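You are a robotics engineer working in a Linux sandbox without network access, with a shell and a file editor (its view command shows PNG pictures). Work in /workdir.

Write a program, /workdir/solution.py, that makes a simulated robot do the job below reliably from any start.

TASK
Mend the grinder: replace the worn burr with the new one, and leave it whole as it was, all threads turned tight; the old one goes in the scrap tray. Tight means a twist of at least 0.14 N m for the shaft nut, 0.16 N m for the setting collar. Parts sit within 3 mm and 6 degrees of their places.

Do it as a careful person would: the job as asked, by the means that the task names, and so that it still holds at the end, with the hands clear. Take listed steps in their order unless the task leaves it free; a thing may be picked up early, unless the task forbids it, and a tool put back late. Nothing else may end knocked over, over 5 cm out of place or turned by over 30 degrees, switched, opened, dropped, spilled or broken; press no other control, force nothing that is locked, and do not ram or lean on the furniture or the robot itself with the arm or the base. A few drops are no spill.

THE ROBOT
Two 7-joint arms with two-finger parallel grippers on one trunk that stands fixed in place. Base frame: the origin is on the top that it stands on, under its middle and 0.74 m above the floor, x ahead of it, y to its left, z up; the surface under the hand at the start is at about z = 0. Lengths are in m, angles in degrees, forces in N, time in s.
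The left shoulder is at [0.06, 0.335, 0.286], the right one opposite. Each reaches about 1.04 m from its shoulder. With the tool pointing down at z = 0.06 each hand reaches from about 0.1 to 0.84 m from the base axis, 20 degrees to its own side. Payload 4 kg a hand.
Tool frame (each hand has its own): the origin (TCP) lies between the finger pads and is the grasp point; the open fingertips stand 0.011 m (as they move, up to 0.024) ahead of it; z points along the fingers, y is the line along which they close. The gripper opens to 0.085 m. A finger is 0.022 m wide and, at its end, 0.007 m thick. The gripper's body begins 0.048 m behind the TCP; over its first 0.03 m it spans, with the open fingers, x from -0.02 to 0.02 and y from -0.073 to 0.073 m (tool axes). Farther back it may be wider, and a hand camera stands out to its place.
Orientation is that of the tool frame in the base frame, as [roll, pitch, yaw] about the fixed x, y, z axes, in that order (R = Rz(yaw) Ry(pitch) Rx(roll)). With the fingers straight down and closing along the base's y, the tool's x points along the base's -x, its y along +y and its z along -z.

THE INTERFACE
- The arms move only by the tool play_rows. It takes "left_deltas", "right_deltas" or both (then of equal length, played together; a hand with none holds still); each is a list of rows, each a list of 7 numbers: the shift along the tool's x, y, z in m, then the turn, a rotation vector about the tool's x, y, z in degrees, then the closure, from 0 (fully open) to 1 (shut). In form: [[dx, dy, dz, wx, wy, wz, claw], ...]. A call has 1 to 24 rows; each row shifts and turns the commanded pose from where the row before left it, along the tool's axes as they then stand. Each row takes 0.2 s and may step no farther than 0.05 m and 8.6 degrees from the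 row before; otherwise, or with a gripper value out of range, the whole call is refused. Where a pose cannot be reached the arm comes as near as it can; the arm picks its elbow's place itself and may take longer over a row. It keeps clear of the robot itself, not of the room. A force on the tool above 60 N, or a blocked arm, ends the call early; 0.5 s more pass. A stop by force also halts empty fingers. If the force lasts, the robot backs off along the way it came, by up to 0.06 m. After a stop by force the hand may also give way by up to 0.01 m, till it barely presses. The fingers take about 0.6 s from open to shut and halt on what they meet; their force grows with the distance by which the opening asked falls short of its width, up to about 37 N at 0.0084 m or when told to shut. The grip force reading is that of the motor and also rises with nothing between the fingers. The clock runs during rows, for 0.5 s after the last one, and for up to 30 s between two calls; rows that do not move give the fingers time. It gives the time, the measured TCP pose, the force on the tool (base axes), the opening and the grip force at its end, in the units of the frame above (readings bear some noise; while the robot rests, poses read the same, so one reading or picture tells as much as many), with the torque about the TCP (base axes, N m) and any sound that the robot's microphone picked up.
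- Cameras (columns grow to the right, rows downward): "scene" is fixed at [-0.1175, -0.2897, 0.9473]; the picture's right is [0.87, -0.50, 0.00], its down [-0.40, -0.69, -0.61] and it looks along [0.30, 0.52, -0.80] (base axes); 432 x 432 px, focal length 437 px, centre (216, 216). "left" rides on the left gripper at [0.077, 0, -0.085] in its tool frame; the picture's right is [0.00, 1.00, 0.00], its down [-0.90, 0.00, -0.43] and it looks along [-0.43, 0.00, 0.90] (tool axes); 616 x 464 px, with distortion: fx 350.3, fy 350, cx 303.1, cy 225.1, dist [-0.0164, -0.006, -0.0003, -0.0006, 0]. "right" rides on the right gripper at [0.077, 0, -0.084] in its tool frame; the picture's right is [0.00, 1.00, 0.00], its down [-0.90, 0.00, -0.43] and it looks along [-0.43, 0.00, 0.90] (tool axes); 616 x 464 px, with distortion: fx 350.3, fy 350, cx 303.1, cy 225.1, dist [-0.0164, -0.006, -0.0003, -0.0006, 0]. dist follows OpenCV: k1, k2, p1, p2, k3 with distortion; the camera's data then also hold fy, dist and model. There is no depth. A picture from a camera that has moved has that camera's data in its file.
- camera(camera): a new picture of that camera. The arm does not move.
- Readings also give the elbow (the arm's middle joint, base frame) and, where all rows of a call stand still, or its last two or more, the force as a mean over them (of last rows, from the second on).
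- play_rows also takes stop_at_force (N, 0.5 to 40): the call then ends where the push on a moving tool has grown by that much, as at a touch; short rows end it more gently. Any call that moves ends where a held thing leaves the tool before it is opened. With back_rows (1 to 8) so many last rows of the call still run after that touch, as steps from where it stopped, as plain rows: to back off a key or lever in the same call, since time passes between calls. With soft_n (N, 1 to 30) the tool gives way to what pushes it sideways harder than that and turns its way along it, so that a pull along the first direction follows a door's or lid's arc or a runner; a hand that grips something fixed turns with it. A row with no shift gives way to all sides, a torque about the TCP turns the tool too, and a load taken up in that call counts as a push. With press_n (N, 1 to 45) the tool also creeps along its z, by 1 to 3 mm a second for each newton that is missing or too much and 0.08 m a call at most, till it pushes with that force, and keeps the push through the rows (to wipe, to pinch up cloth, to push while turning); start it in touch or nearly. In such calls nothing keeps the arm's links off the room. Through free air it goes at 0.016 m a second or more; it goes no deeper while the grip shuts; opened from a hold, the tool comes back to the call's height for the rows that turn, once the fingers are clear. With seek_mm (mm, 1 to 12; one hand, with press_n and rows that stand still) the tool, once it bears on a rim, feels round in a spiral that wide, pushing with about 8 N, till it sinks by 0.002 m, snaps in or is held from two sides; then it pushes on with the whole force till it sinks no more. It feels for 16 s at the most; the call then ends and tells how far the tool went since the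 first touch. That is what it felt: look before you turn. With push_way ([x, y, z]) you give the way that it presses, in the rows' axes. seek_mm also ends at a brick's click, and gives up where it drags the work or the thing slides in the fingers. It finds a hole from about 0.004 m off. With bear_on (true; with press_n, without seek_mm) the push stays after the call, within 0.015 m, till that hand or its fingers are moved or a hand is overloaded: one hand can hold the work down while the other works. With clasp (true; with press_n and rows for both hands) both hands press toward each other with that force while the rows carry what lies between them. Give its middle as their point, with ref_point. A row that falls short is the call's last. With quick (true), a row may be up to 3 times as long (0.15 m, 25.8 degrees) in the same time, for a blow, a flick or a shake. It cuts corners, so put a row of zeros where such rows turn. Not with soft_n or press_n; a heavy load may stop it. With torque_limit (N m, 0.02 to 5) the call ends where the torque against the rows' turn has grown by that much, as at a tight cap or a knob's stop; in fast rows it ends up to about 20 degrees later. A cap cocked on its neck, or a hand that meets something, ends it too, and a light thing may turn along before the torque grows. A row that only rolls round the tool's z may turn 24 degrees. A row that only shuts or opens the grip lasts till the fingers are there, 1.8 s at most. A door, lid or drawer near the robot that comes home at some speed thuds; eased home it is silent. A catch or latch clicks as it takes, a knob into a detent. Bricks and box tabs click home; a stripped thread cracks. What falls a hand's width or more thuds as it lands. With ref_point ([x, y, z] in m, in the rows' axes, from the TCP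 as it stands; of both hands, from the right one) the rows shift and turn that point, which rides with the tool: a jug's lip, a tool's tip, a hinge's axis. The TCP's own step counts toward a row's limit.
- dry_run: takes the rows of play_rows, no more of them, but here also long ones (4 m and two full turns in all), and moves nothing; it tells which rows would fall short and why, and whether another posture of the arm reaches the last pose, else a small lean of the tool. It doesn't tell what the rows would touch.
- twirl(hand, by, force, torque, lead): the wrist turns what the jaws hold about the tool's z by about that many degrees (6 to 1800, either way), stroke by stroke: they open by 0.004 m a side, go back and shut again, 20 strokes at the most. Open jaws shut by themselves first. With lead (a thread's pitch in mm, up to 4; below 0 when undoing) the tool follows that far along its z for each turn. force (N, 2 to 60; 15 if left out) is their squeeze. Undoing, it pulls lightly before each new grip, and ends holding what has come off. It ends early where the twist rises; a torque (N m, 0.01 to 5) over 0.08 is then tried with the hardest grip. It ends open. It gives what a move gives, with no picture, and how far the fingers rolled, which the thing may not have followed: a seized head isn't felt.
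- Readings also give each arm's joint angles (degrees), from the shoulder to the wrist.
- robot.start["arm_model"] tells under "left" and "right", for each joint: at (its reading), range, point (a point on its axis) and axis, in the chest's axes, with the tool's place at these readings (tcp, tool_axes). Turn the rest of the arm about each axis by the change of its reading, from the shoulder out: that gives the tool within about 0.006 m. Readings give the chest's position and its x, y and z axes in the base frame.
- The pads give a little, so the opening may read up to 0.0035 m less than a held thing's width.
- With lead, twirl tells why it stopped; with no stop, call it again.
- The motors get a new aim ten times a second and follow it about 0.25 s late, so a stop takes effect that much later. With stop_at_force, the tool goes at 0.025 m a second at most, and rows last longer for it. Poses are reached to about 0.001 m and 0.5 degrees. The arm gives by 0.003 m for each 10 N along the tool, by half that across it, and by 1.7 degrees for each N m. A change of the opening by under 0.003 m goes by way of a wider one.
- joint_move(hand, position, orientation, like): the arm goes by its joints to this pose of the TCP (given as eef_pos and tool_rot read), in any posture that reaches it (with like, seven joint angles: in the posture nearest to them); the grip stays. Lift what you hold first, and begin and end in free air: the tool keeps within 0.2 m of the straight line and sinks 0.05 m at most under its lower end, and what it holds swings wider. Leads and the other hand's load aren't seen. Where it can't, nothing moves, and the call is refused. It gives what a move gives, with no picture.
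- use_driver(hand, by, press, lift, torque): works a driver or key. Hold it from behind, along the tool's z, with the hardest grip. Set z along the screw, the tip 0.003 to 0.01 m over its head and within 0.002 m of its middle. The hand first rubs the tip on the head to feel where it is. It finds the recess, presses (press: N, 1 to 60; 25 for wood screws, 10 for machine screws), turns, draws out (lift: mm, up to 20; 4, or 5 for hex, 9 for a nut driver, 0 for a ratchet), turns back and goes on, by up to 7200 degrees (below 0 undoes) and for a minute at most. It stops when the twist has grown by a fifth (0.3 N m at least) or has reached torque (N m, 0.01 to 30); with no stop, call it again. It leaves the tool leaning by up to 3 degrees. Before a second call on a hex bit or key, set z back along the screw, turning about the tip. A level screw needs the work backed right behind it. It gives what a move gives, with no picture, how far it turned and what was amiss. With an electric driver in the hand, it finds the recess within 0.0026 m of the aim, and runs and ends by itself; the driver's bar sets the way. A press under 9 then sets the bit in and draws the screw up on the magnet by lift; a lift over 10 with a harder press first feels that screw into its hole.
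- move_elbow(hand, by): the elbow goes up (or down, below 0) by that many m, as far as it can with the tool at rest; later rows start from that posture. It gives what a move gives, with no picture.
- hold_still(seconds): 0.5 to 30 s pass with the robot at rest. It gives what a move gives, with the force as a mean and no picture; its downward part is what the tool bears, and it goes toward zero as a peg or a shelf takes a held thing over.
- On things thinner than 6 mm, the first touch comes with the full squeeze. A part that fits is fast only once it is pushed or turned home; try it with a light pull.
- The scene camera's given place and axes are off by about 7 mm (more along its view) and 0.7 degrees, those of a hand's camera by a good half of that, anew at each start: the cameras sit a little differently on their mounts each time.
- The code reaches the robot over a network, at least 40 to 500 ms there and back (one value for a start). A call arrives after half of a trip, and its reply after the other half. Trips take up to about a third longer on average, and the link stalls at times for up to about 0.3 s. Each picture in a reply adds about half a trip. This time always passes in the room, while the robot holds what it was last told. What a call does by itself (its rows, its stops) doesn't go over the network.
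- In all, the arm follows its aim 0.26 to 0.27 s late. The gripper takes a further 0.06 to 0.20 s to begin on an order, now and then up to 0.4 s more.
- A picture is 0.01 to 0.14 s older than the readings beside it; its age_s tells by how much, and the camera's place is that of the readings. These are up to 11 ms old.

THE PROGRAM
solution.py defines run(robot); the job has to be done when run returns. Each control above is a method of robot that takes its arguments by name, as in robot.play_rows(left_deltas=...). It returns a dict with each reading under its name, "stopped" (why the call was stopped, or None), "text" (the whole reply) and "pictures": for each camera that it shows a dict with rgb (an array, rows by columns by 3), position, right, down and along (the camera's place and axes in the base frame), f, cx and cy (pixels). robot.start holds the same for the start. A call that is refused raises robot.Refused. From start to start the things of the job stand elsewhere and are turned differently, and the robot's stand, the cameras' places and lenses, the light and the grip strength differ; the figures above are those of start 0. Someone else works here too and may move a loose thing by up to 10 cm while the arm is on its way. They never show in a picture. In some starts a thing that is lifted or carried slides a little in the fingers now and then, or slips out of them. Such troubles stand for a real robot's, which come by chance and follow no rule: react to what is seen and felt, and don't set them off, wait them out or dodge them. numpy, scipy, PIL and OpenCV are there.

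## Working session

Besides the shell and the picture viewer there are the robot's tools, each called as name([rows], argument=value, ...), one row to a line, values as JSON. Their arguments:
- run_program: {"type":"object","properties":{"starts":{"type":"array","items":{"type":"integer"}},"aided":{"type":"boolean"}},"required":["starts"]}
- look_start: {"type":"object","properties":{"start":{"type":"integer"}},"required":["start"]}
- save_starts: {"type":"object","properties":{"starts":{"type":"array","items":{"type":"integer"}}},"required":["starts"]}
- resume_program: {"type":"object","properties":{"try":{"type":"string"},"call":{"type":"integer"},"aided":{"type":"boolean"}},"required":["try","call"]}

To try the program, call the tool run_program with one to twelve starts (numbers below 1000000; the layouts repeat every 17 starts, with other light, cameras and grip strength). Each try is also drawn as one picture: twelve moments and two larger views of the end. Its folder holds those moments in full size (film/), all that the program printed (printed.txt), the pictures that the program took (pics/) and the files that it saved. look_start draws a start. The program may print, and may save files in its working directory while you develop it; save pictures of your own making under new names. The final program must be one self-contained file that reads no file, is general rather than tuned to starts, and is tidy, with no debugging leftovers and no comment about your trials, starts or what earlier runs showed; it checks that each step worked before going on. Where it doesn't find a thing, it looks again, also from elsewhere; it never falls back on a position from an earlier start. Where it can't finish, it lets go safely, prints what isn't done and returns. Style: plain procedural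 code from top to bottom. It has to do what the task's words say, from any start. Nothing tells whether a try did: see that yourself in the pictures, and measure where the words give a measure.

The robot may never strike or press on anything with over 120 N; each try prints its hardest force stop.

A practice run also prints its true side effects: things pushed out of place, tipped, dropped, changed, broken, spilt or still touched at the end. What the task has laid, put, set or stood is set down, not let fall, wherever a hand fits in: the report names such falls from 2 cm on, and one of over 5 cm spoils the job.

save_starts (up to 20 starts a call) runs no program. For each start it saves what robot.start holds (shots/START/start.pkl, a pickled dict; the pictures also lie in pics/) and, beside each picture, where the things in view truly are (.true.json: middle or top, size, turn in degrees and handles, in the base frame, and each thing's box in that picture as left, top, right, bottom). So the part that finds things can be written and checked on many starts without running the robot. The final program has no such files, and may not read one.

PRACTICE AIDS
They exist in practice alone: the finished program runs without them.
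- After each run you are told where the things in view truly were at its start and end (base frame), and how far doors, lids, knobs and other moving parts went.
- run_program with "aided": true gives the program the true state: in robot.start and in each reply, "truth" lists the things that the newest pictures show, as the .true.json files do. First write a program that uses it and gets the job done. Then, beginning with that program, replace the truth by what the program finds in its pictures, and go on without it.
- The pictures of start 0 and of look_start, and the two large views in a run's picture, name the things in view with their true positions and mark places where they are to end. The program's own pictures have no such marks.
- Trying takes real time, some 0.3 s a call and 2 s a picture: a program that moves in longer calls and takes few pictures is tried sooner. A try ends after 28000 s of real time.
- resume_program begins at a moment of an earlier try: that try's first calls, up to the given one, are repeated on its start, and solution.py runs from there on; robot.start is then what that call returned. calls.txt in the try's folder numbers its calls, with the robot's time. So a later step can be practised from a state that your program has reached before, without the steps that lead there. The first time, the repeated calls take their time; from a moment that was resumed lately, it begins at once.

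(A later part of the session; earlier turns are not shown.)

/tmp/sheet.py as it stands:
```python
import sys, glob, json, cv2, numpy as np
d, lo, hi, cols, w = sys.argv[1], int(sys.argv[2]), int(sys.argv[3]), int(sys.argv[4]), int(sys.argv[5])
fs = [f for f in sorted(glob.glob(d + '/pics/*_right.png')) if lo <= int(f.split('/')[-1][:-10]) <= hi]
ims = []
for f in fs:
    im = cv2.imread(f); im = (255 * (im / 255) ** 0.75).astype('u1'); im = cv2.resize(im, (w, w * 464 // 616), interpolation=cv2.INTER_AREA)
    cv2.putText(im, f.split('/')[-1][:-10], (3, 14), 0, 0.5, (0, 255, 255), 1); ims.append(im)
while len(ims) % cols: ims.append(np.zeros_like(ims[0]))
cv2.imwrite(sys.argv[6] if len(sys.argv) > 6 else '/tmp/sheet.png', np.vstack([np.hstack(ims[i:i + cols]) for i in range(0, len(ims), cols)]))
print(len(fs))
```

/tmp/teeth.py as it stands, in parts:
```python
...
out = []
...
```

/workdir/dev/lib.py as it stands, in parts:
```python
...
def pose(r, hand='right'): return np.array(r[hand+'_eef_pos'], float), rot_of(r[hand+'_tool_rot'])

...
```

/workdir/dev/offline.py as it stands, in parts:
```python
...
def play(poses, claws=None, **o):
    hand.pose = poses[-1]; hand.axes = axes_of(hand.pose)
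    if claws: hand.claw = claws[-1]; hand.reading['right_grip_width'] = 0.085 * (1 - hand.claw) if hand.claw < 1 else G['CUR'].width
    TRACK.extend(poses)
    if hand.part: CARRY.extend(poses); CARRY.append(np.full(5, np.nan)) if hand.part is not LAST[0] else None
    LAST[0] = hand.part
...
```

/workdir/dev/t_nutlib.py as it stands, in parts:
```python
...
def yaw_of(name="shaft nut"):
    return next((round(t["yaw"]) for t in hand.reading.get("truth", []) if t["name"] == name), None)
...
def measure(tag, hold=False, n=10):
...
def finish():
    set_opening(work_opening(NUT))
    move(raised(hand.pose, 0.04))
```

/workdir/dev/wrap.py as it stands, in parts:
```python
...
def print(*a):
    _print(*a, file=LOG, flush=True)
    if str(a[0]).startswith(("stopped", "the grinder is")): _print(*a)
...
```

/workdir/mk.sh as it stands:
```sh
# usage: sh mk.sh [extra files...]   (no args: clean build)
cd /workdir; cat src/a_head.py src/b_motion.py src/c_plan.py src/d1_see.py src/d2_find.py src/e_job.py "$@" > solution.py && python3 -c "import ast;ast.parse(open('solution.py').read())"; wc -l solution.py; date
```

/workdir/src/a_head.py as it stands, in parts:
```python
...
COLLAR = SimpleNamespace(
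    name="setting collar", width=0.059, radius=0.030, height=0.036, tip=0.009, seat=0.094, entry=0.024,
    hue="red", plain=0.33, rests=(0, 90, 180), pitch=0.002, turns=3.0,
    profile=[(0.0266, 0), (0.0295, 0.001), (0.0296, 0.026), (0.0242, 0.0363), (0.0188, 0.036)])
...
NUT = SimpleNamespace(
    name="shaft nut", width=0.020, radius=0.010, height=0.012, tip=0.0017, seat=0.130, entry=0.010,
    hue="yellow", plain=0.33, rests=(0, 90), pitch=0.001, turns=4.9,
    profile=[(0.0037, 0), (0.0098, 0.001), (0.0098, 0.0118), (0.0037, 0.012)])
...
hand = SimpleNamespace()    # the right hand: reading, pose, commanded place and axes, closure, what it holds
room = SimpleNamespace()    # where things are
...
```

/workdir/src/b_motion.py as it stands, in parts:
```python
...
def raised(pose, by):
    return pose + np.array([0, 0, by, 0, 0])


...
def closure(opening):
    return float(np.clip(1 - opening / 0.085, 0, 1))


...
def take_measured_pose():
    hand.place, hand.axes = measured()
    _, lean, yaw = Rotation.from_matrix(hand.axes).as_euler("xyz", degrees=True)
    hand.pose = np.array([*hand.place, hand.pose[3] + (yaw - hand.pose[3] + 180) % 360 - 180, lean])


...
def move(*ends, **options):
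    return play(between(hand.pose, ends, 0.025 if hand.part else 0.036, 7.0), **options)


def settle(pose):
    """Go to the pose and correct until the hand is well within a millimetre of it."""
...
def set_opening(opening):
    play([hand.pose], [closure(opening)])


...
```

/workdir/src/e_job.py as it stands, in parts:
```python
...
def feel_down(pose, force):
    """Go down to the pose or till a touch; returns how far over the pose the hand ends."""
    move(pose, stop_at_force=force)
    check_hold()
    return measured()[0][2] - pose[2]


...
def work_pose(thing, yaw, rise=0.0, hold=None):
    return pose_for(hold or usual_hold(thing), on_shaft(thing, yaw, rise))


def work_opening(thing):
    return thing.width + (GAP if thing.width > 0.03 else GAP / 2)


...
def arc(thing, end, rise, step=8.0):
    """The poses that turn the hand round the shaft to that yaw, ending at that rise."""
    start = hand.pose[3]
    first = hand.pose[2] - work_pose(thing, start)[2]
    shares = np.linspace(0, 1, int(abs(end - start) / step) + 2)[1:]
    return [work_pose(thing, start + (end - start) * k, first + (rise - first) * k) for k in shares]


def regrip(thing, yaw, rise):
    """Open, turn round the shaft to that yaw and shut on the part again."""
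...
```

run_program(starts=[812,813,814,815,816,817,818,819,820,821,822,823])

```text
start 812: the program ran to its end; ended at 1004 s after 455 calls; force stops 0; side effects: none; picture: runs/053_start812/film.png
truly, at the start (base frame, m): new burr middle [0.12, 0.075, 0.013], turned -72.0 degrees; feed worm middle [0.114, 0.23, 0.124], turned -90.0 degrees; bean throat middle [0.114, 0.23, 0.137], turned -90.0 degrees; shaft nut middle [0.114, 0.23, 0.136], turned -90.0 degrees; setting collar middle [0.114, 0.23, 0.112], turned -90.0 degrees; scrap top [0.198, -0.063, 0.004], turned -61.0 degrees; grinder leaflet middle [0.358, 0.33, 0.133], turned -94.0 degrees; scrap tray middle [0.198, -0.063, 0.014], turned -61.0 degrees
truly, at the end (base frame, m): new burr middle [0.114, 0.23, 0.105], turned -117.0 degrees; feed worm middle [0.114, 0.23, 0.124], turned -91.0 degrees; grinding ring middle [0.114, 0.23, 0.106], turned -91.0 degrees; bean throat middle [0.114, 0.231, 0.137], turned -91.0 degrees; shaft nut middle [0.114, 0.23, 0.136], turned -118.0 degrees; setting collar middle [0.114, 0.23, 0.112], turned -140.0 degrees; worn burr middle [0.201, -0.063, 0.017], turned -150.0 degrees; scrap top [0.198, -0.063, 0.004], turned -61.0 degrees; grinder leaflet middle [0.358, 0.33, 0.133], turned -94.0 degrees; scrap tray middle [0.198, -0.063, 0.014], turned -61.0 degrees
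the grinder is mended

start 813: the program ran to its end; ended at 942 s after 414 calls; force stops 0; side effects: none; picture: runs/053_start813/film.png
truly, at the start (base frame, m): new burr middle [0.119, 0.033, 0.013], turned -62.0 degrees; bean throat middle [0.164, 0.18, 0.137], turned -90.0 degrees; shaft nut middle [0.164, 0.18, 0.136], turned -90.0 degrees; setting collar middle [0.164, 0.18, 0.112], turned -90.0 degrees; scrap top [0.212, -0.139, 0.004], turned -132.0 degrees; grinder leaflet middle [0.419, 0.223, 0.133], turned -91.0 degrees
truly, at the end (base frame, m): new burr middle [0.164, 0.18, 0.105], turned -86.0 degrees; feed worm middle [0.164, 0.18, 0.124], turned -92.0 degrees; grinding ring middle [0.164, 0.18, 0.106], turned -91.0 degrees; bean throat middle [0.164, 0.18, 0.137], turned -91.0 degrees; shaft nut middle [0.164, 0.18, 0.136], turned -64.0 degrees; setting collar middle [0.164, 0.18, 0.112], turned -141.0 degrees; worn burr middle [0.213, -0.14, 0.017], turned -97.0 degrees; scrap top [0.212, -0.139, 0.004], turned -132.0 degrees; grinder leaflet middle [0.419, 0.223, 0.133], turned -91.0 degrees; scrap tray middle [0.212, -0.139, 0.014], turned -132.0 degrees
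the grinder is mended

start 814: the program ran to its end; ended at 1049 s after 438 calls; force stops 0; side effects: none; picture: runs/053_start814/film.png
truly, at the start (base frame, m): new burr middle [0.042, 0.145, 0.013], turned -67.0 degrees; bean throat middle [0.164, 0.23, 0.137], turned -90.0 degrees; shaft nut middle [0.164, 0.23, 0.136], turned -90.0 degrees; setting collar middle [0.164, 0.23, 0.112], turned -90.0 degrees; scrap top [0.177, -0.057, 0.004], turned -79.0 degrees; grinder leaflet middle [0.357, 0.322, 0.133], turned -88.0 degrees
truly, at the end (base frame, m): new burr middle [0.164, 0.23, 0.105], turned 1.0 degrees; feed worm middle [0.164, 0.23, 0.124], turned -90.0 degrees; grinding ring middle [0.164, 0.23, 0.106], turned -91.0 degrees; bean throat middle [0.164, 0.23, 0.137], turned -91.0 degrees; shaft nut middle [0.164, 0.23, 0.136], turned -60.0 degrees; setting collar middle [0.164, 0.23, 0.112], turned -31.0 degrees; worn burr middle [0.177, -0.058, 0.017], turned -82.0 degrees; scrap top [0.177, -0.057, 0.004], turned -79.0 degrees; grinder leaflet middle [0.357, 0.322, 0.133], turned -88.0 degrees; scrap tray middle [0.177, -0.057, 0.014], turned -79.0 degrees
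the grinder is mended

start 815: the program ran to its end; ended at 920 s after 423 calls; force stops 0; side effects: none; picture: runs/053_start815/film.png
truly, at the start (base frame, m): new burr middle [0.144, 0.127, 0.013], turned -94.0 degrees; bean throat middle [0.164, 0.23, 0.137], turned -90.0 degrees; shaft nut middle [0.164, 0.23, 0.136], turned -90.0 degrees; setting collar middle [0.164, 0.23, 0.112], turned -90.0 degrees; scrap top [0.158, -0.065, 0.004], turned -99.0 degrees; grinder leaflet middle [0.405, 0.279, 0.133], turned -91.0 degrees; scrap tray middle [0.158, -0.065, 0.014], turned -99.0 degrees
truly, at the end (base frame, m): new burr middle [0.164, 0.23, 0.105], turned -72.0 degrees; feed worm middle [0.164, 0.231, 0.124], turned -91.0 degrees; grinding ring middle [0.165, 0.23, 0.106], turned -90.0 degrees; bean throat middle [0.164, 0.231, 0.137], turned -91.0 degrees; shaft nut middle [0.164, 0.23, 0.136], turned 48.0 degrees; setting collar middle [0.164, 0.23, 0.112], turned -34.0 degrees; worn burr middle [0.158, -0.065, 0.017], turned -97.0 degrees; scrap top [0.158, -0.065, 0.004], turned -99.0 degrees; grinder leaflet middle [0.405, 0.279, 0.133], turned -91.0 degrees; scrap tray middle [0.158, -0.065, 0.014], turned -99.0 degrees
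the grinder is mended

start 816: the program ran to its end; ended at 969 s after 415 calls; force stops 0; side effects: none; picture: runs/053_start816/film.png
truly, at the start (base frame, m): bean throat middle [0.164, 0.23, 0.137], turned -90.0 degrees; shaft nut middle [0.164, 0.23, 0.136], turned -90.0 degrees; setting collar middle [0.164, 0.23, 0.112], turned -90.0 degrees; scrap top [0.197, -0.072, 0.004], turned -87.0 degrees; grinder leaflet middle [0.358, 0.356, 0.133], turned -80.0 degrees; scrap tray middle [0.197, -0.072, 0.014], turned -87.0 degrees
truly, at the end (base frame, m): new burr middle [0.164, 0.23, 0.105], turned -164.0 degrees; feed worm middle [0.165, 0.23, 0.124], turned -95.0 degrees; grinding ring middle [0.164, 0.23, 0.106], turned -91.0 degrees; bean throat middle [0.163, 0.23, 0.137], turned -91.0 degrees; shaft nut middle [0.164, 0.23, 0.136], turned -61.0 degrees; setting collar middle [0.164, 0.23, 0.112], turned -38.0 degrees; worn burr middle [0.197, -0.072, 0.017], turned -82.0 degrees; scrap top [0.197, -0.072, 0.004], turned -87.0 degrees; grinder leaflet middle [0.358, 0.356, 0.133], turned -80.0 degrees; scrap tray middle [0.197, -0.072, 0.014], turned -87.0 degrees
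the grinder is mended

start 817: the program ran to its end; ended at 962 s after 425 calls; force stops 0; side effects: none; picture: runs/053_start817/film.png
truly, at the start (base frame, m): new burr middle [0.23, 0.115, 0.013], turned -119.0 degrees; feed worm middle [0.164, 0.23, 0.124], turned -90.0 degrees; bean throat middle [0.164, 0.23, 0.137], turned -90.0 degrees; shaft nut middle [0.164, 0.23, 0.136], turned -90.0 degrees; setting collar middle [0.164, 0.23, 0.112], turned -90.0 degrees; scrap top [0.148, -0.095, 0.004], turned -72.0 degrees; grinder leaflet middle [0.399, 0.31, 0.133], turned -95.0 degrees; scrap tray middle [0.148, -0.095, 0.014], turned -72.0 degrees
truly, at the end (base frame, m): new burr middle [0.165, 0.23, 0.105], turned -54.0 degrees; feed worm middle [0.164, 0.229, 0.124], turned -91.0 degrees; grinding ring middle [0.164, 0.23, 0.106], turned -93.0 degrees; bean throat middle [0.163, 0.23, 0.137], turned -90.0 degrees; shaft nut middle [0.164, 0.23, 0.136], turned -74.0 degrees; setting collar middle [0.164, 0.23, 0.112], turned -142.0 degrees; worn burr middle [0.147, -0.096, 0.017], turned -67.0 degrees; scrap top [0.148, -0.095, 0.004], turned -72.0 degrees; grinder leaflet middle [0.399, 0.31, 0.133], turned -95.0 degrees; scrap tray middle [0.148, -0.095, 0.014], turned -72.0 degrees
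the grinder is mended

start 818: the program ran to its end; ended at 1032 s after 434 calls; force stops 0; side effects: none; picture: runs/053_start818/film.png
truly, at the start (base frame, m): new burr middle [0.079, 0.109, 0.013], turned -105.0 degrees; bean throat middle [0.114, 0.23, 0.137], turned -90.0 degrees; shaft nut middle [0.114, 0.23, 0.136], turned -90.0 degrees; setting collar middle [0.114, 0.23, 0.112], turned -90.0 degrees; scrap top [0.165, -0.077, 0.004], turned -68.0 degrees; grinder leaflet middle [0.335, 0.285, 0.133], turned -105.0 degrees; scrap tray middle [0.165, -0.077, 0.014], turned -68.0 degrees
truly, at the end (base frame, m): new burr middle [0.114, 0.23, 0.105], turned -105.0 degrees; feed worm middle [0.114, 0.23, 0.124], turned -91.0 degrees; grinding ring middle [0.114, 0.231, 0.106], turned -106.0 degrees; bean throat middle [0.115, 0.23, 0.137], turned -91.0 degrees; shaft nut middle [0.114, 0.23, 0.136], turned -44.0 degrees; setting collar middle [0.114, 0.23, 0.112], turned -124.0 degrees; worn burr middle [0.166, -0.076, 0.017], turned -45.0 degrees; scrap top [0.165, -0.077, 0.004], turned -68.0 degrees; grinder leaflet middle [0.335, 0.285, 0.133], turned -105.0 degrees; scrap tray middle [0.165, -0.077, 0.014], turned -68.0 degrees
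the grinder is mended

start 819: the program ran to its end; ended at 1108 s after 504 calls; force stops 0; side effects: none; picture: runs/053_start819/film.png
truly, at the start (base frame, m): new burr middle [0.013, 0.126, 0.013], turned -56.0 degrees; bean throat middle [0.164, 0.23, 0.137], turned -90.0 degrees; shaft nut middle [0.164, 0.23, 0.136], turned -90.0 degrees; setting collar middle [0.164, 0.23, 0.112], turned -90.0 degrees; scrap top [0.202, -0.097, 0.004], turned -73.0 degrees; grinder leaflet middle [0.442, 0.279, 0.133], turned -90.0 degrees; scrap tray middle [0.202, -0.097, 0.014], turned -73.0 degrees
truly, at the end (base frame, m): new burr middle [0.164, 0.23, 0.105], turned -74.0 degrees; feed worm middle [0.164, 0.229, 0.124], turned -92.0 degrees; grinding ring middle [0.164, 0.23, 0.106], turned -91.0 degrees; bean throat middle [0.163, 0.23, 0.137], turned -93.0 degrees; shaft nut middle [0.164, 0.23, 0.136], turned 72.0 degrees; setting collar middle [0.164, 0.23, 0.112], turned 66.0 degrees; worn burr middle [0.203, -0.097, 0.017], turned -62.0 degrees; scrap top [0.202, -0.097, 0.004], turned -73.0 degrees; grinder leaflet middle [0.442, 0.279, 0.133], turned -90.0 degrees; scrap tray middle [0.202, -0.097, 0.014], turned -73.0 degrees
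the shaft nut is not where it should be; taking it up again
the grinder is mended

start 820: the program ran to its end; ended at 1036 s after 434 calls; force stops 0; side effects: none; picture: runs/053_start820/film.png
truly, at the start (base frame, m): new burr middle [0.113, 0.025, 0.013], turned -100.0 degrees; bean throat middle [0.064, 0.13, 0.137], turned -90.0 degrees; shaft nut middle [0.064, 0.13, 0.136], turned -90.0 degrees; setting collar middle [0.064, 0.13, 0.112], turned -90.0 degrees; scrap top [0.21, -0.096, 0.004], turned -98.0 degrees; grinder leaflet middle [0.33, 0.249, 0.133], turned -86.0 degrees; scrap tray middle [0.21, -0.096, 0.014], turned -98.0 degrees
truly, at the end (base frame, m): new burr middle [0.064, 0.13, 0.105], turned -124.0 degrees; feed worm middle [0.064, 0.129, 0.124], turned -94.0 degrees; grinding ring middle [0.064, 0.13, 0.106], turned -91.0 degrees; bean throat middle [0.064, 0.129, 0.137], turned -89.0 degrees; shaft nut middle [0.064, 0.13, 0.136], turned -50.0 degrees; setting collar middle [0.064, 0.13, 0.112], turned -43.0 degrees; worn burr middle [0.211, -0.094, 0.017], turned -96.0 degrees; scrap top [0.21, -0.096, 0.004], turned -98.0 degrees; grinder leaflet middle [0.33, 0.249, 0.133], turned -86.0 degrees; scrap tray middle [0.21, -0.096, 0.014], turned -98.0 degrees
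the grinder is mended

start 821: the program ran to its end; ended at 1055 s after 479 calls; force stops 0; side effects: none; picture: runs/053_start821/film.png
truly, at the start (base frame, m): new burr middle [0.154, 0.078, 0.013], turned -98.0 degrees; bean throat middle [0.114, 0.18, 0.137], turned -90.0 degrees; shaft nut middle [0.114, 0.18, 0.136], turned -90.0 degrees; setting collar middle [0.114, 0.18, 0.112], turned -90.0 degrees; scrap top [0.194, -0.092, 0.004], turned -103.0 degrees; grinder leaflet middle [0.326, 0.255, 0.133], turned -83.0 degrees; scrap tray middle [0.194, -0.092, 0.014], turned -103.0 degrees
truly, at the end (base frame, m): new burr middle [0.114, 0.18, 0.105], turned -92.0 degrees; feed worm middle [0.115, 0.18, 0.124], turned -95.0 degrees; grinding ring middle [0.114, 0.18, 0.106], turned -109.0 degrees; bean throat middle [0.114, 0.181, 0.137], turned -90.0 degrees; shaft nut middle [0.114, 0.18, 0.136], turned -63.0 degrees; setting collar middle [0.114, 0.18, 0.112], turned -44.0 degrees; worn burr middle [0.195, -0.092, 0.017], turned -97.0 degrees; scrap top [0.194, -0.092, 0.004], turned -103.0 degrees; grinder leaflet middle [0.326, 0.255, 0.133], turned -83.0 degrees; scrap tray middle [0.194, -0.092, 0.014], turned -103.0 degrees
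the grinding ring is not where it should be; taking it up again
the grinder is mended

start 822: the program ran to its end; ended at 1028 s after 403 calls; force stops 0; side effects: none; picture: runs/053_start822/film.png
truly, at the start (base frame, m): new burr middle [0.124, 0.142, 0.013], turned -126.0 degrees; bean throat middle [0.164, 0.23, 0.137], turned -90.0 degrees; shaft nut middle [0.164, 0.23, 0.136], turned -90.0 degrees; setting collar middle [0.164, 0.23, 0.112], turned -90.0 degrees; scrap top [0.159, -0.108, 0.004], turned -102.0 degrees; grinder leaflet middle [0.338, 0.264, 0.133], turned -86.0 degrees; scrap tray middle [0.159, -0.108, 0.014], turned -102.0 degrees
truly, at the end (base frame, m): new burr middle [0.164, 0.23, 0.105], turned -75.0 degrees; feed worm middle [0.164, 0.23, 0.124], turned -90.0 degrees; grinding ring middle [0.164, 0.23, 0.106], turned -90.0 degrees; bean throat middle [0.164, 0.23, 0.137], turned -90.0 degrees; shaft nut middle [0.164, 0.23, 0.136], turned -60.0 degrees; setting collar middle [0.164, 0.23, 0.112], turned -141.0 degrees; worn burr middle [0.16, -0.107, 0.017], turned -82.0 degrees; scrap top [0.159, -0.108, 0.004], turned -102.0 degrees; grinder leaflet middle [0.338, 0.264, 0.133], turned -86.0 degrees; scrap tray middle [0.159, -0.108, 0.014], turned -102.0 degrees
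the grinder is mended

start 823: the program ran to its end; ended at 1141 s after 489 calls; force stops 0; side effects: none; picture: runs/053_start823/film.png
truly, at the start (base frame, m): new burr middle [0.073, -0.071, 0.013], turned -88.0 degrees; bean throat middle [0.064, 0.13, 0.137], turned -90.0 degrees; shaft nut middle [0.064, 0.13, 0.136], turned -90.0 degrees; setting collar middle [0.064, 0.13, 0.112], turned -90.0 degrees; grinder leaflet middle [0.237, 0.134, 0.133], turned -88.0 degrees
truly, at the end (base frame, m): new burr middle [0.064, 0.13, 0.105], turned -67.0 degrees; feed worm middle [0.065, 0.13, 0.124], turned -91.0 degrees; grinding ring middle [0.064, 0.13, 0.106], turned -91.0 degrees; bean throat middle [0.065, 0.13, 0.137], turned -91.0 degrees; shaft nut middle [0.064, 0.13, 0.136], turned -61.0 degrees; setting collar middle [0.064, 0.13, 0.112], turned -130.0 degrees; grinder leaflet middle [0.237, 0.134, 0.133], turned -88.0 degrees; scrap tray middle [0.176, -0.193, 0.014], turned -77.0 degrees
the grinder is mended
```

```bash
cd /workdir; python3 - <<'EOF'
import glob
for d in ['053_start818', '053_start819', '053_start821', '053_start823']:
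    calls = open('/workdir/runs/' + d + '/calls.txt').read().split('\n')
    cams = [int(c.split()[0]) for c in calls if c.endswith('camera')]
    print(d, [(a, b) for a, b in zip(cams, cams[1:]) if b - a > 25], cams)
EOF
cat > /tmp/x.py <<'EOF'
def run(the_robot):
    global robot
    robot = the_robot
    hand.reading, hand.part, hand.claw, hand.pose = robot.start, None, 0.0, np.array([0, 0, 0, 0.0, 0])
    take_measured_pose()
    hand.claw = closure(robot.start["right_grip_width"])
    room.middle = round(hand.pose[3] * 2) / 2
    room.grinder = np.zeros(2)
    room.grinder = hand.pose[:2] - work_pose(NUT, room.middle)[:2]
    set_opening(work_opening(NUT))
    move(work_pose(NUT, room.middle, 0.163 - NUT.seat - NUT.tip))
    feel_down(work_pose(NUT, room.middle), 6); settle(work_pose(NUT, room.middle))
    measure("nut as left", n=12)
    finish()
    collar = [t for t in hand.reading["truth"] if t["name"] == "setting collar"]
    if collar and collar[0]["centre"][2] > 0.1:
        set_opening(work_opening(COLLAR))
        move(work_pose(COLLAR, room.middle, 0.163 - COLLAR.seat - COLLAR.tip))
        feel_down(work_pose(COLLAR, room.middle), 6); settle(work_pose(COLLAR, room.middle))
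        regrip(COLLAR, room.middle, 0); out = []
        for k in range(6):
            play(arc(COLLAR, hand.pose[3] + 1.5, 0, 3.5)); out.append("%d/%s" % (-T(), yaw_of("setting collar")))
        print("UNDO collar as left", *out)
        set_opening(work_opening(COLLAR)); move(raised(hand.pose, 0.07))
EOF
```

```text
053_start818 [(53, 93), (115, 174), (270, 334), (365, 412)] [7, 10, 13, 16, 19, 31, 34, 37, 48, 53, 93, 98, 110, 115, 174, 179, 191, 196, 208, 209, 214, 218, 226, 234, 239, 249, 255, 259, 270, 334, 338, 346, 351, 356, 365, 412, 416, 426, 433]
053_start819 [(55, 96), (118, 165), (339, 407), (443, 482)] [7, 10, 13, 16, 19, 33, 36, 39, 50, 55, 96, 101, 113, 118, 165, 170, 180, 185, 198, 199, 204, 208, 221, 224, 231, 241, 245, 255, 265, 269, 277, 285, 289, 303, 306, 309, 314, 317, 320, 324, 328, 339, 407, 411, 420, 428, 432, 443, 482, 486, 497, 503]
053_start821 [(55, 90), (115, 162), (252, 323), (419, 458)] [7, 10, 13, 16, 19, 33, 36, 39, 50, 55, 90, 95, 110, 115, 162, 167, 178, 183, 194, 195, 200, 204, 213, 219, 223, 231, 237, 241, 252, 323, 328, 333, 336, 339, 342, 347, 361, 364, 367, 372, 375, 381, 384, 388, 399, 405, 410, 419, 458, 462, 473, 478]
053_start823 [(55, 87), (111, 160), (285, 346), (424, 465)] [7, 10, 13, 16, 19, 33, 36, 39, 50, 55, 87, 92, 106, 111, 160, 165, 180, 185, 197, 198, 203, 207, 216, 221, 225, 235, 243, 248, 260, 268, 273, 285, 346, 351, 361, 368, 373, 378, 381, 384, 388, 392, 403, 408, 412, 424, 465, 470, 482, 488]
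```

```bash
cd /workdir; python3 /tmp/sheet.py runs/053_start823 197 207 6 230 /tmp/a.png; python3 /tmp/sheet.py runs/053_start819 289 320 6 230 /tmp/b.png;  python3 /tmp/sheet.py runs/053_start821 328 361 6 230 /tmp/c.png; python3 -c "
import cv2,numpy as np
cv2.imwrite('/tmp/ab.png',np.vstack([cv2.imread('/tmp/%s.png'%k) for k in 'abc']))"; ls runs/053_start823/pics | grep right.png | tr '\n' ' '; sh mk.sh dev/t_nutlib.py /tmp/x.py
```

```text
2
3
000_right.png 009_right.png 013_right.png 016_right.png 020_right.png 024_right.png 040_right.png 044_right.png 048_right.png 062_right.png 068_right.png 112_right.png 117_right.png 134_right.png 139_right.png 197_right.png 203_right.png 219_right.png 224_right.png 237_right.png 238_right.png 243_right.png 248_right.png 257_right.png 262_right.png 267_right.png 277_right.png 286_right.png 291_right.png 304_right.png 312_right.png 317_right.png 330_right.png 396_right.png 401_right.png 411_right.png 418_right.png 424_right.png 429_right.png 432_right.png 435_right.png 439_right.png 443_right.png 455_right.png 460_right.png 464_right.png 476_right.png 520_right.png 525_right.png 537_right.png 543_right.png 1379 solution.py
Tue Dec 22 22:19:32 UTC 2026Traceback (most recent call last):
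  File "/tmp/sheet.py", line 9, in <module>
    cv2.imwrite(sys.argv[6] if len(sys.argv) > 6 else '/tmp/sheet.png', np.vstack([np.hstack(ims[i:i + cols]) for i in range(0, len(ims), cols)]))
                                                                        ~~~~~~~~~^^^^^^^^^^^^^^^^^^^^^^^^^^^^^^^^^^^^^^^^^^^^^^^^^^^^^^^^^^^^^^^^
    return _nx.concatenate(arrs, 0, dtype=dtype, casting=casting)
           ~~~~~~~~~~~~~~~^^^^^^^^^^^^^^^^^^^^^^^^^^^^^^^^^^^^^^^
ValueError: need at least one array to concatenate
[ WARN:0@0.014] global loadsave.cpp:275 findDecoder imread_('/tmp/c.png'): can't open/read file: check file path/integrity
Traceback (most recent call last):
  File "<string>", line 3, in <module>
    cv2.imwrite('/tmp/ab.png',np.vstack([cv2.imread('/tmp/%s.png'%k) for k in 'abc']))
                              ~~~~~~~~~^^^^^^^^^^^^^^^^^^^^^^^^^^^^^^^^^^^^^^^^^^^^^^
ValueError: all the input arrays must have same number of dimensions, but the array at index 0 has 3 dimension(s) and the array at index 2 has 2 dimension(s)
```

resume_program(try="053_start818", call=412, aided=true)

```text
start 818: the program ran to its end; ended at 1041 s after 35 calls; force stops 0; side effects: none; picture: runs/054_start818/film.png
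truly, at the start (base frame, m): new burr middle [0.079, 0.109, 0.013], turned -105.0 degrees; bean throat middle [0.114, 0.23, 0.137], turned -90.0 degrees; shaft nut middle [0.114, 0.23, 0.136], turned -90.0 degrees; setting collar middle [0.114, 0.23, 0.112], turned -90.0 degrees; scrap top [0.165, -0.077, 0.004], turned -68.0 degrees; grinder leaflet middle [0.335, 0.285, 0.133], turned -105.0 degrees; scrap tray middle [0.165, -0.077, 0.014], turned -68.0 degrees
truly, at the end (base frame, m): new burr middle [0.114, 0.23, 0.105], turned -104.0 degrees; feed worm middle [0.114, 0.23, 0.124], turned -89.0 degrees; grinding ring middle [0.114, 0.231, 0.106], turned -106.0 degrees; bean throat middle [0.3, -0.025, 0.015], turned -90.0 degrees; shaft nut middle [0.114, 0.23, 0.136], turned -26.0 degrees; setting collar middle [0.114, 0.23, 0.112], turned -115.0 degrees; worn burr middle [0.166, -0.076, 0.017], turned -45.0 degrees; scrap top [0.165, -0.077, 0.004], turned -68.0 degrees; grinder leaflet middle [0.335, 0.285, 0.133], turned -105.0 degrees; scrap tray middle [0.165, -0.077, 0.014], turned -68.0 degrees
UNDO nut as left  -1/-44 9/-43 18/-42 26/-40 11/-39 26/-37 16/-36 15/-34 17/-33 9/-31 13/-30 10/-28 3/-26
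UNDO collar as left 0/-123 25/-121 23/-120 29/-118 25/-117 28/-115
```

resume_program(try="046_start803", call=318, aided=true)

```text
start 803: the program ran to its end; ended at 796 s after 22 calls; force stops 0; side effects: none; picture: runs/055_start803/film.png
truly, at the start (base frame, m): new burr middle [0.113, 0.025, 0.013], turned -100.0 degrees; bean throat middle [0.064, 0.13, 0.137], turned -90.0 degrees; shaft nut middle [0.064, 0.13, 0.136], turned -90.0 degrees; setting collar middle [0.064, 0.13, 0.112], turned -90.0 degrees; scrap top [0.21, -0.096, 0.004], turned -98.0 degrees; grinder leaflet middle [0.33, 0.249, 0.133], turned -86.0 degrees; scrap tray middle [0.21, -0.096, 0.014], turned -98.0 degrees
truly, at the end (base frame, m): new burr middle [0.064, 0.131, 0.105], turned -124.0 degrees; feed worm middle [0.064, 0.13, 0.124], turned -94.0 degrees; grinding ring middle [0.1, -0.05, 0.014], turned -91.0 degrees; bean throat middle [0.175, 0.1, 0.015], turned -90.0 degrees; shaft nut middle [0.064, 0.13, 0.136], turned -46.0 degrees; setting collar middle [0.274, -0.274, 0.018], turned -36.0 degrees; grinder leaflet middle [0.33, 0.249, 0.133], turned -86.0 degrees; scrap tray middle [0.21, -0.096, 0.014], turned -98.0 degrees
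UNDO nut as left  7/-49 26/-49 24/-49 27/-48 18/-48 21/-48 20/-48 18/-47 15/-47 13/-47 7/-47 16/-47 11/-47
```

```bash
cd /workdir; sh mk.sh; cmp solution.py runs/053_start812/solution.py && echo "clean file restored"
```

```text
1299 solution.py
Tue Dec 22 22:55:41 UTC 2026
clean file restored
```

View /tmp/ab.png

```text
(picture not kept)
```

```bash
cd /workdir; cmp solution.py runs/053_start812/solution.py && echo "clean file in place"; python3 - <<'EOF'
import glob, cv2, numpy as np
def strip(d, picks):
    fs = sorted(glob.glob('/workdir/runs/%s/pics/*_right.png' % d))[1:]
    cams = [int(c.split()[0]) for c in open('/workdir/runs/%s/calls.txt' % d).read().split('\n') if c.endswith('camera')]
    ims = []
    for c in picks:
        im = cv2.imread(fs[cams.index(c)]); im = cv2.resize((255 * (im / 255) ** 0.75).astype('u1'), (220, 166), interpolation=cv2.INTER_AREA)
        cv2.putText(im, '%s:%d' % (d[-3:], c), (3, 14), 0, 0.5, (0, 255, 255), 1); ims.append(im)
    return np.hstack(ims)
cv2.imwrite('/tmp/new_sheet.png', np.vstack([strip('053_start823', [197, 198, 203, 207, 216, 221]), strip('053_start819', [289, 303, 309, 317, 324, 339]), strip('053_start821', [328, 333, 342, 361, 381, 405])]))
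EOF
```

```text
clean file in place
```

View /tmp/new_sheet.png

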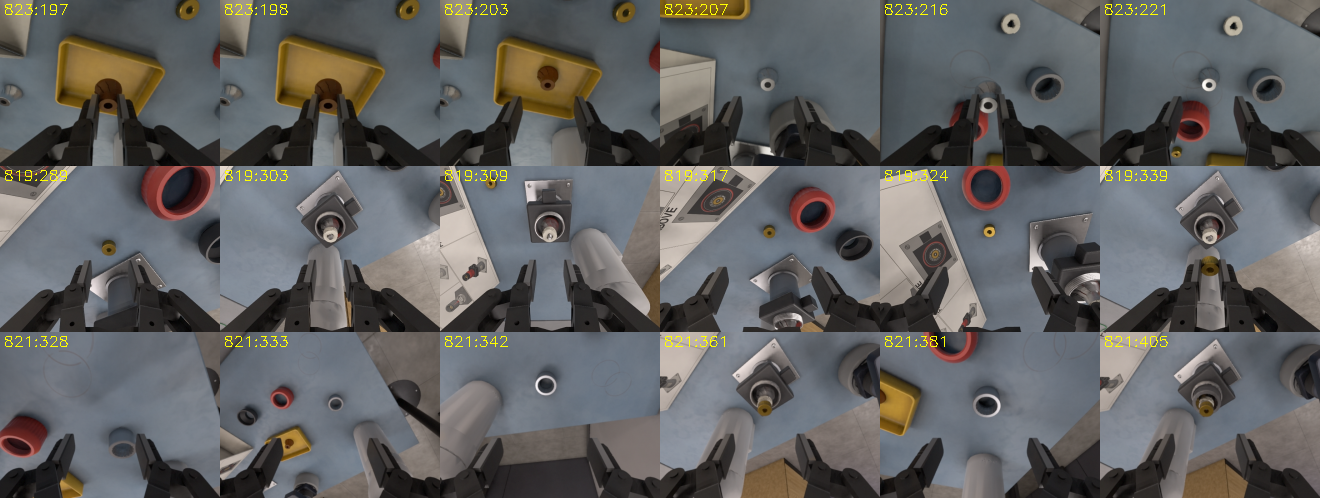

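```bash
cd /workdir; python3 - <<'EOF'
import glob, cv2, json, numpy as np
rows = []
for d, g in (('046_start802', (0.164, 0.23)), ('046_start804', (0.114, 0.18)), ('046_start805', (0.164, 0.23)), ('046_start807', (0.064, 0.23)), ('046_start811', (0.164, 0.23))):
    fs = sorted(glob.glob('/workdir/runs/%s/pics/*_right.png' % d))[1:]
    pos = np.array([json.load(open(f[:-4] + '.json'))['position'] for f in fs])
    near = (np.linalg.norm(pos[:, :2] - g, axis=1) < 0.11) & (pos[:, 2] > 0.25) & (pos[:, 2] < 0.32)
    yaw = [np.degrees(np.arctan2(*json.load(open(f[:-4] + '.json'))['right'][1::-1])) for f in fs]
    starts = [i for i in range(9, len(fs) - 3) if near[i:i + 3].all() and abs(yaw[i] - yaw[i + 1]) > 20 and abs(yaw[i + 1] - yaw[i + 2]) > 40 and np.ptp(pos[i:i + 3, 2]) < 0.004]
    print(d, starts)
    for i in starts:
        ims = []
        for k in (i - 1, i, i + 3, i + 4, i + 5, i + 6):
            im = cv2.resize((255 * (cv2.imread(fs[k]) / 255) ** 0.75).astype('u1'), (220, 166), interpolation=cv2.INTER_AREA)
            cv2.putText(im, '%s:%s' % (d[-3:], fs[k].split('/')[-1][:3]), (3, 14), 0, 0.5, (0, 255, 255), 1); ims.append(im)
        rows.append(np.hstack(ims))
cv2.imwrite('/tmp/retries.png', np.vstack(rows))
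EOF
awk 'length>120' solution.py | wc -l; grep -n -i -E "open\(|truth|pickle|start [0-9]|debug|trial" solution.py; grep -n "^import\|^from" solution.py
```

```text
046_start802 [35, 36]
046_start804 [12]
046_start805 [29]
046_start807 [12]
046_start811 [25, 39]
0
2:from contextlib import suppress
3:from types import SimpleNamespace
5:import cv2
6:import numpy as np
7:from scipy.ndimage import maximum_filter1d
8:from scipy.optimize import least_squares
9:from scipy.spatial import cKDTree
10:from scipy.spatial.transform import Rotation
```

View /tmp/retries.png

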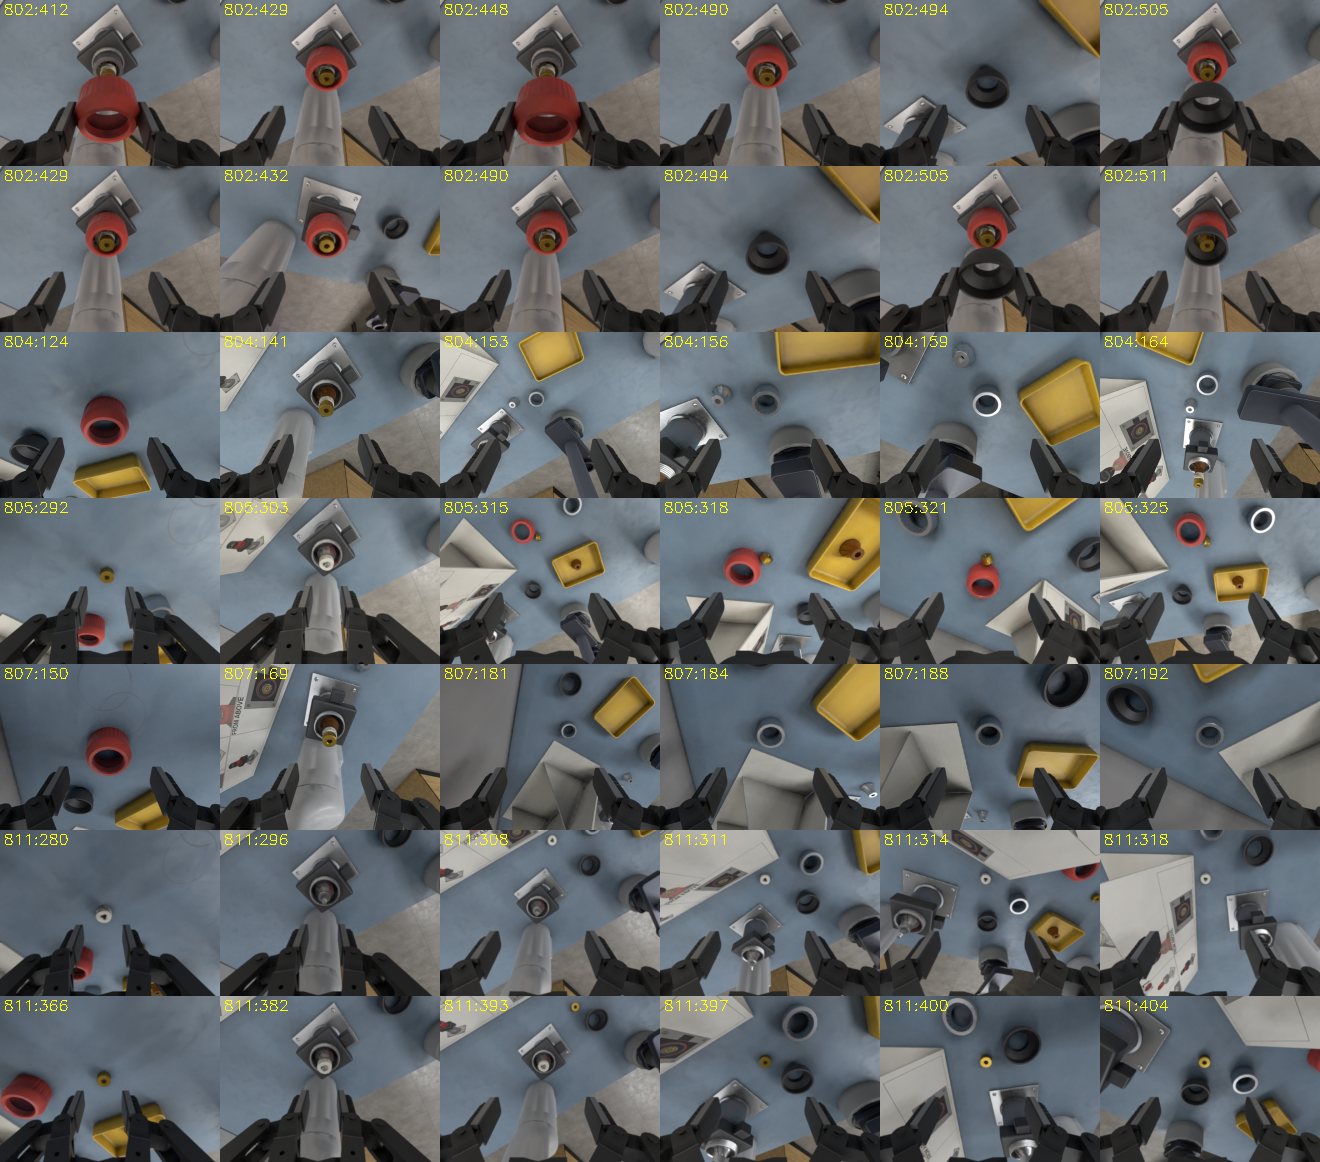

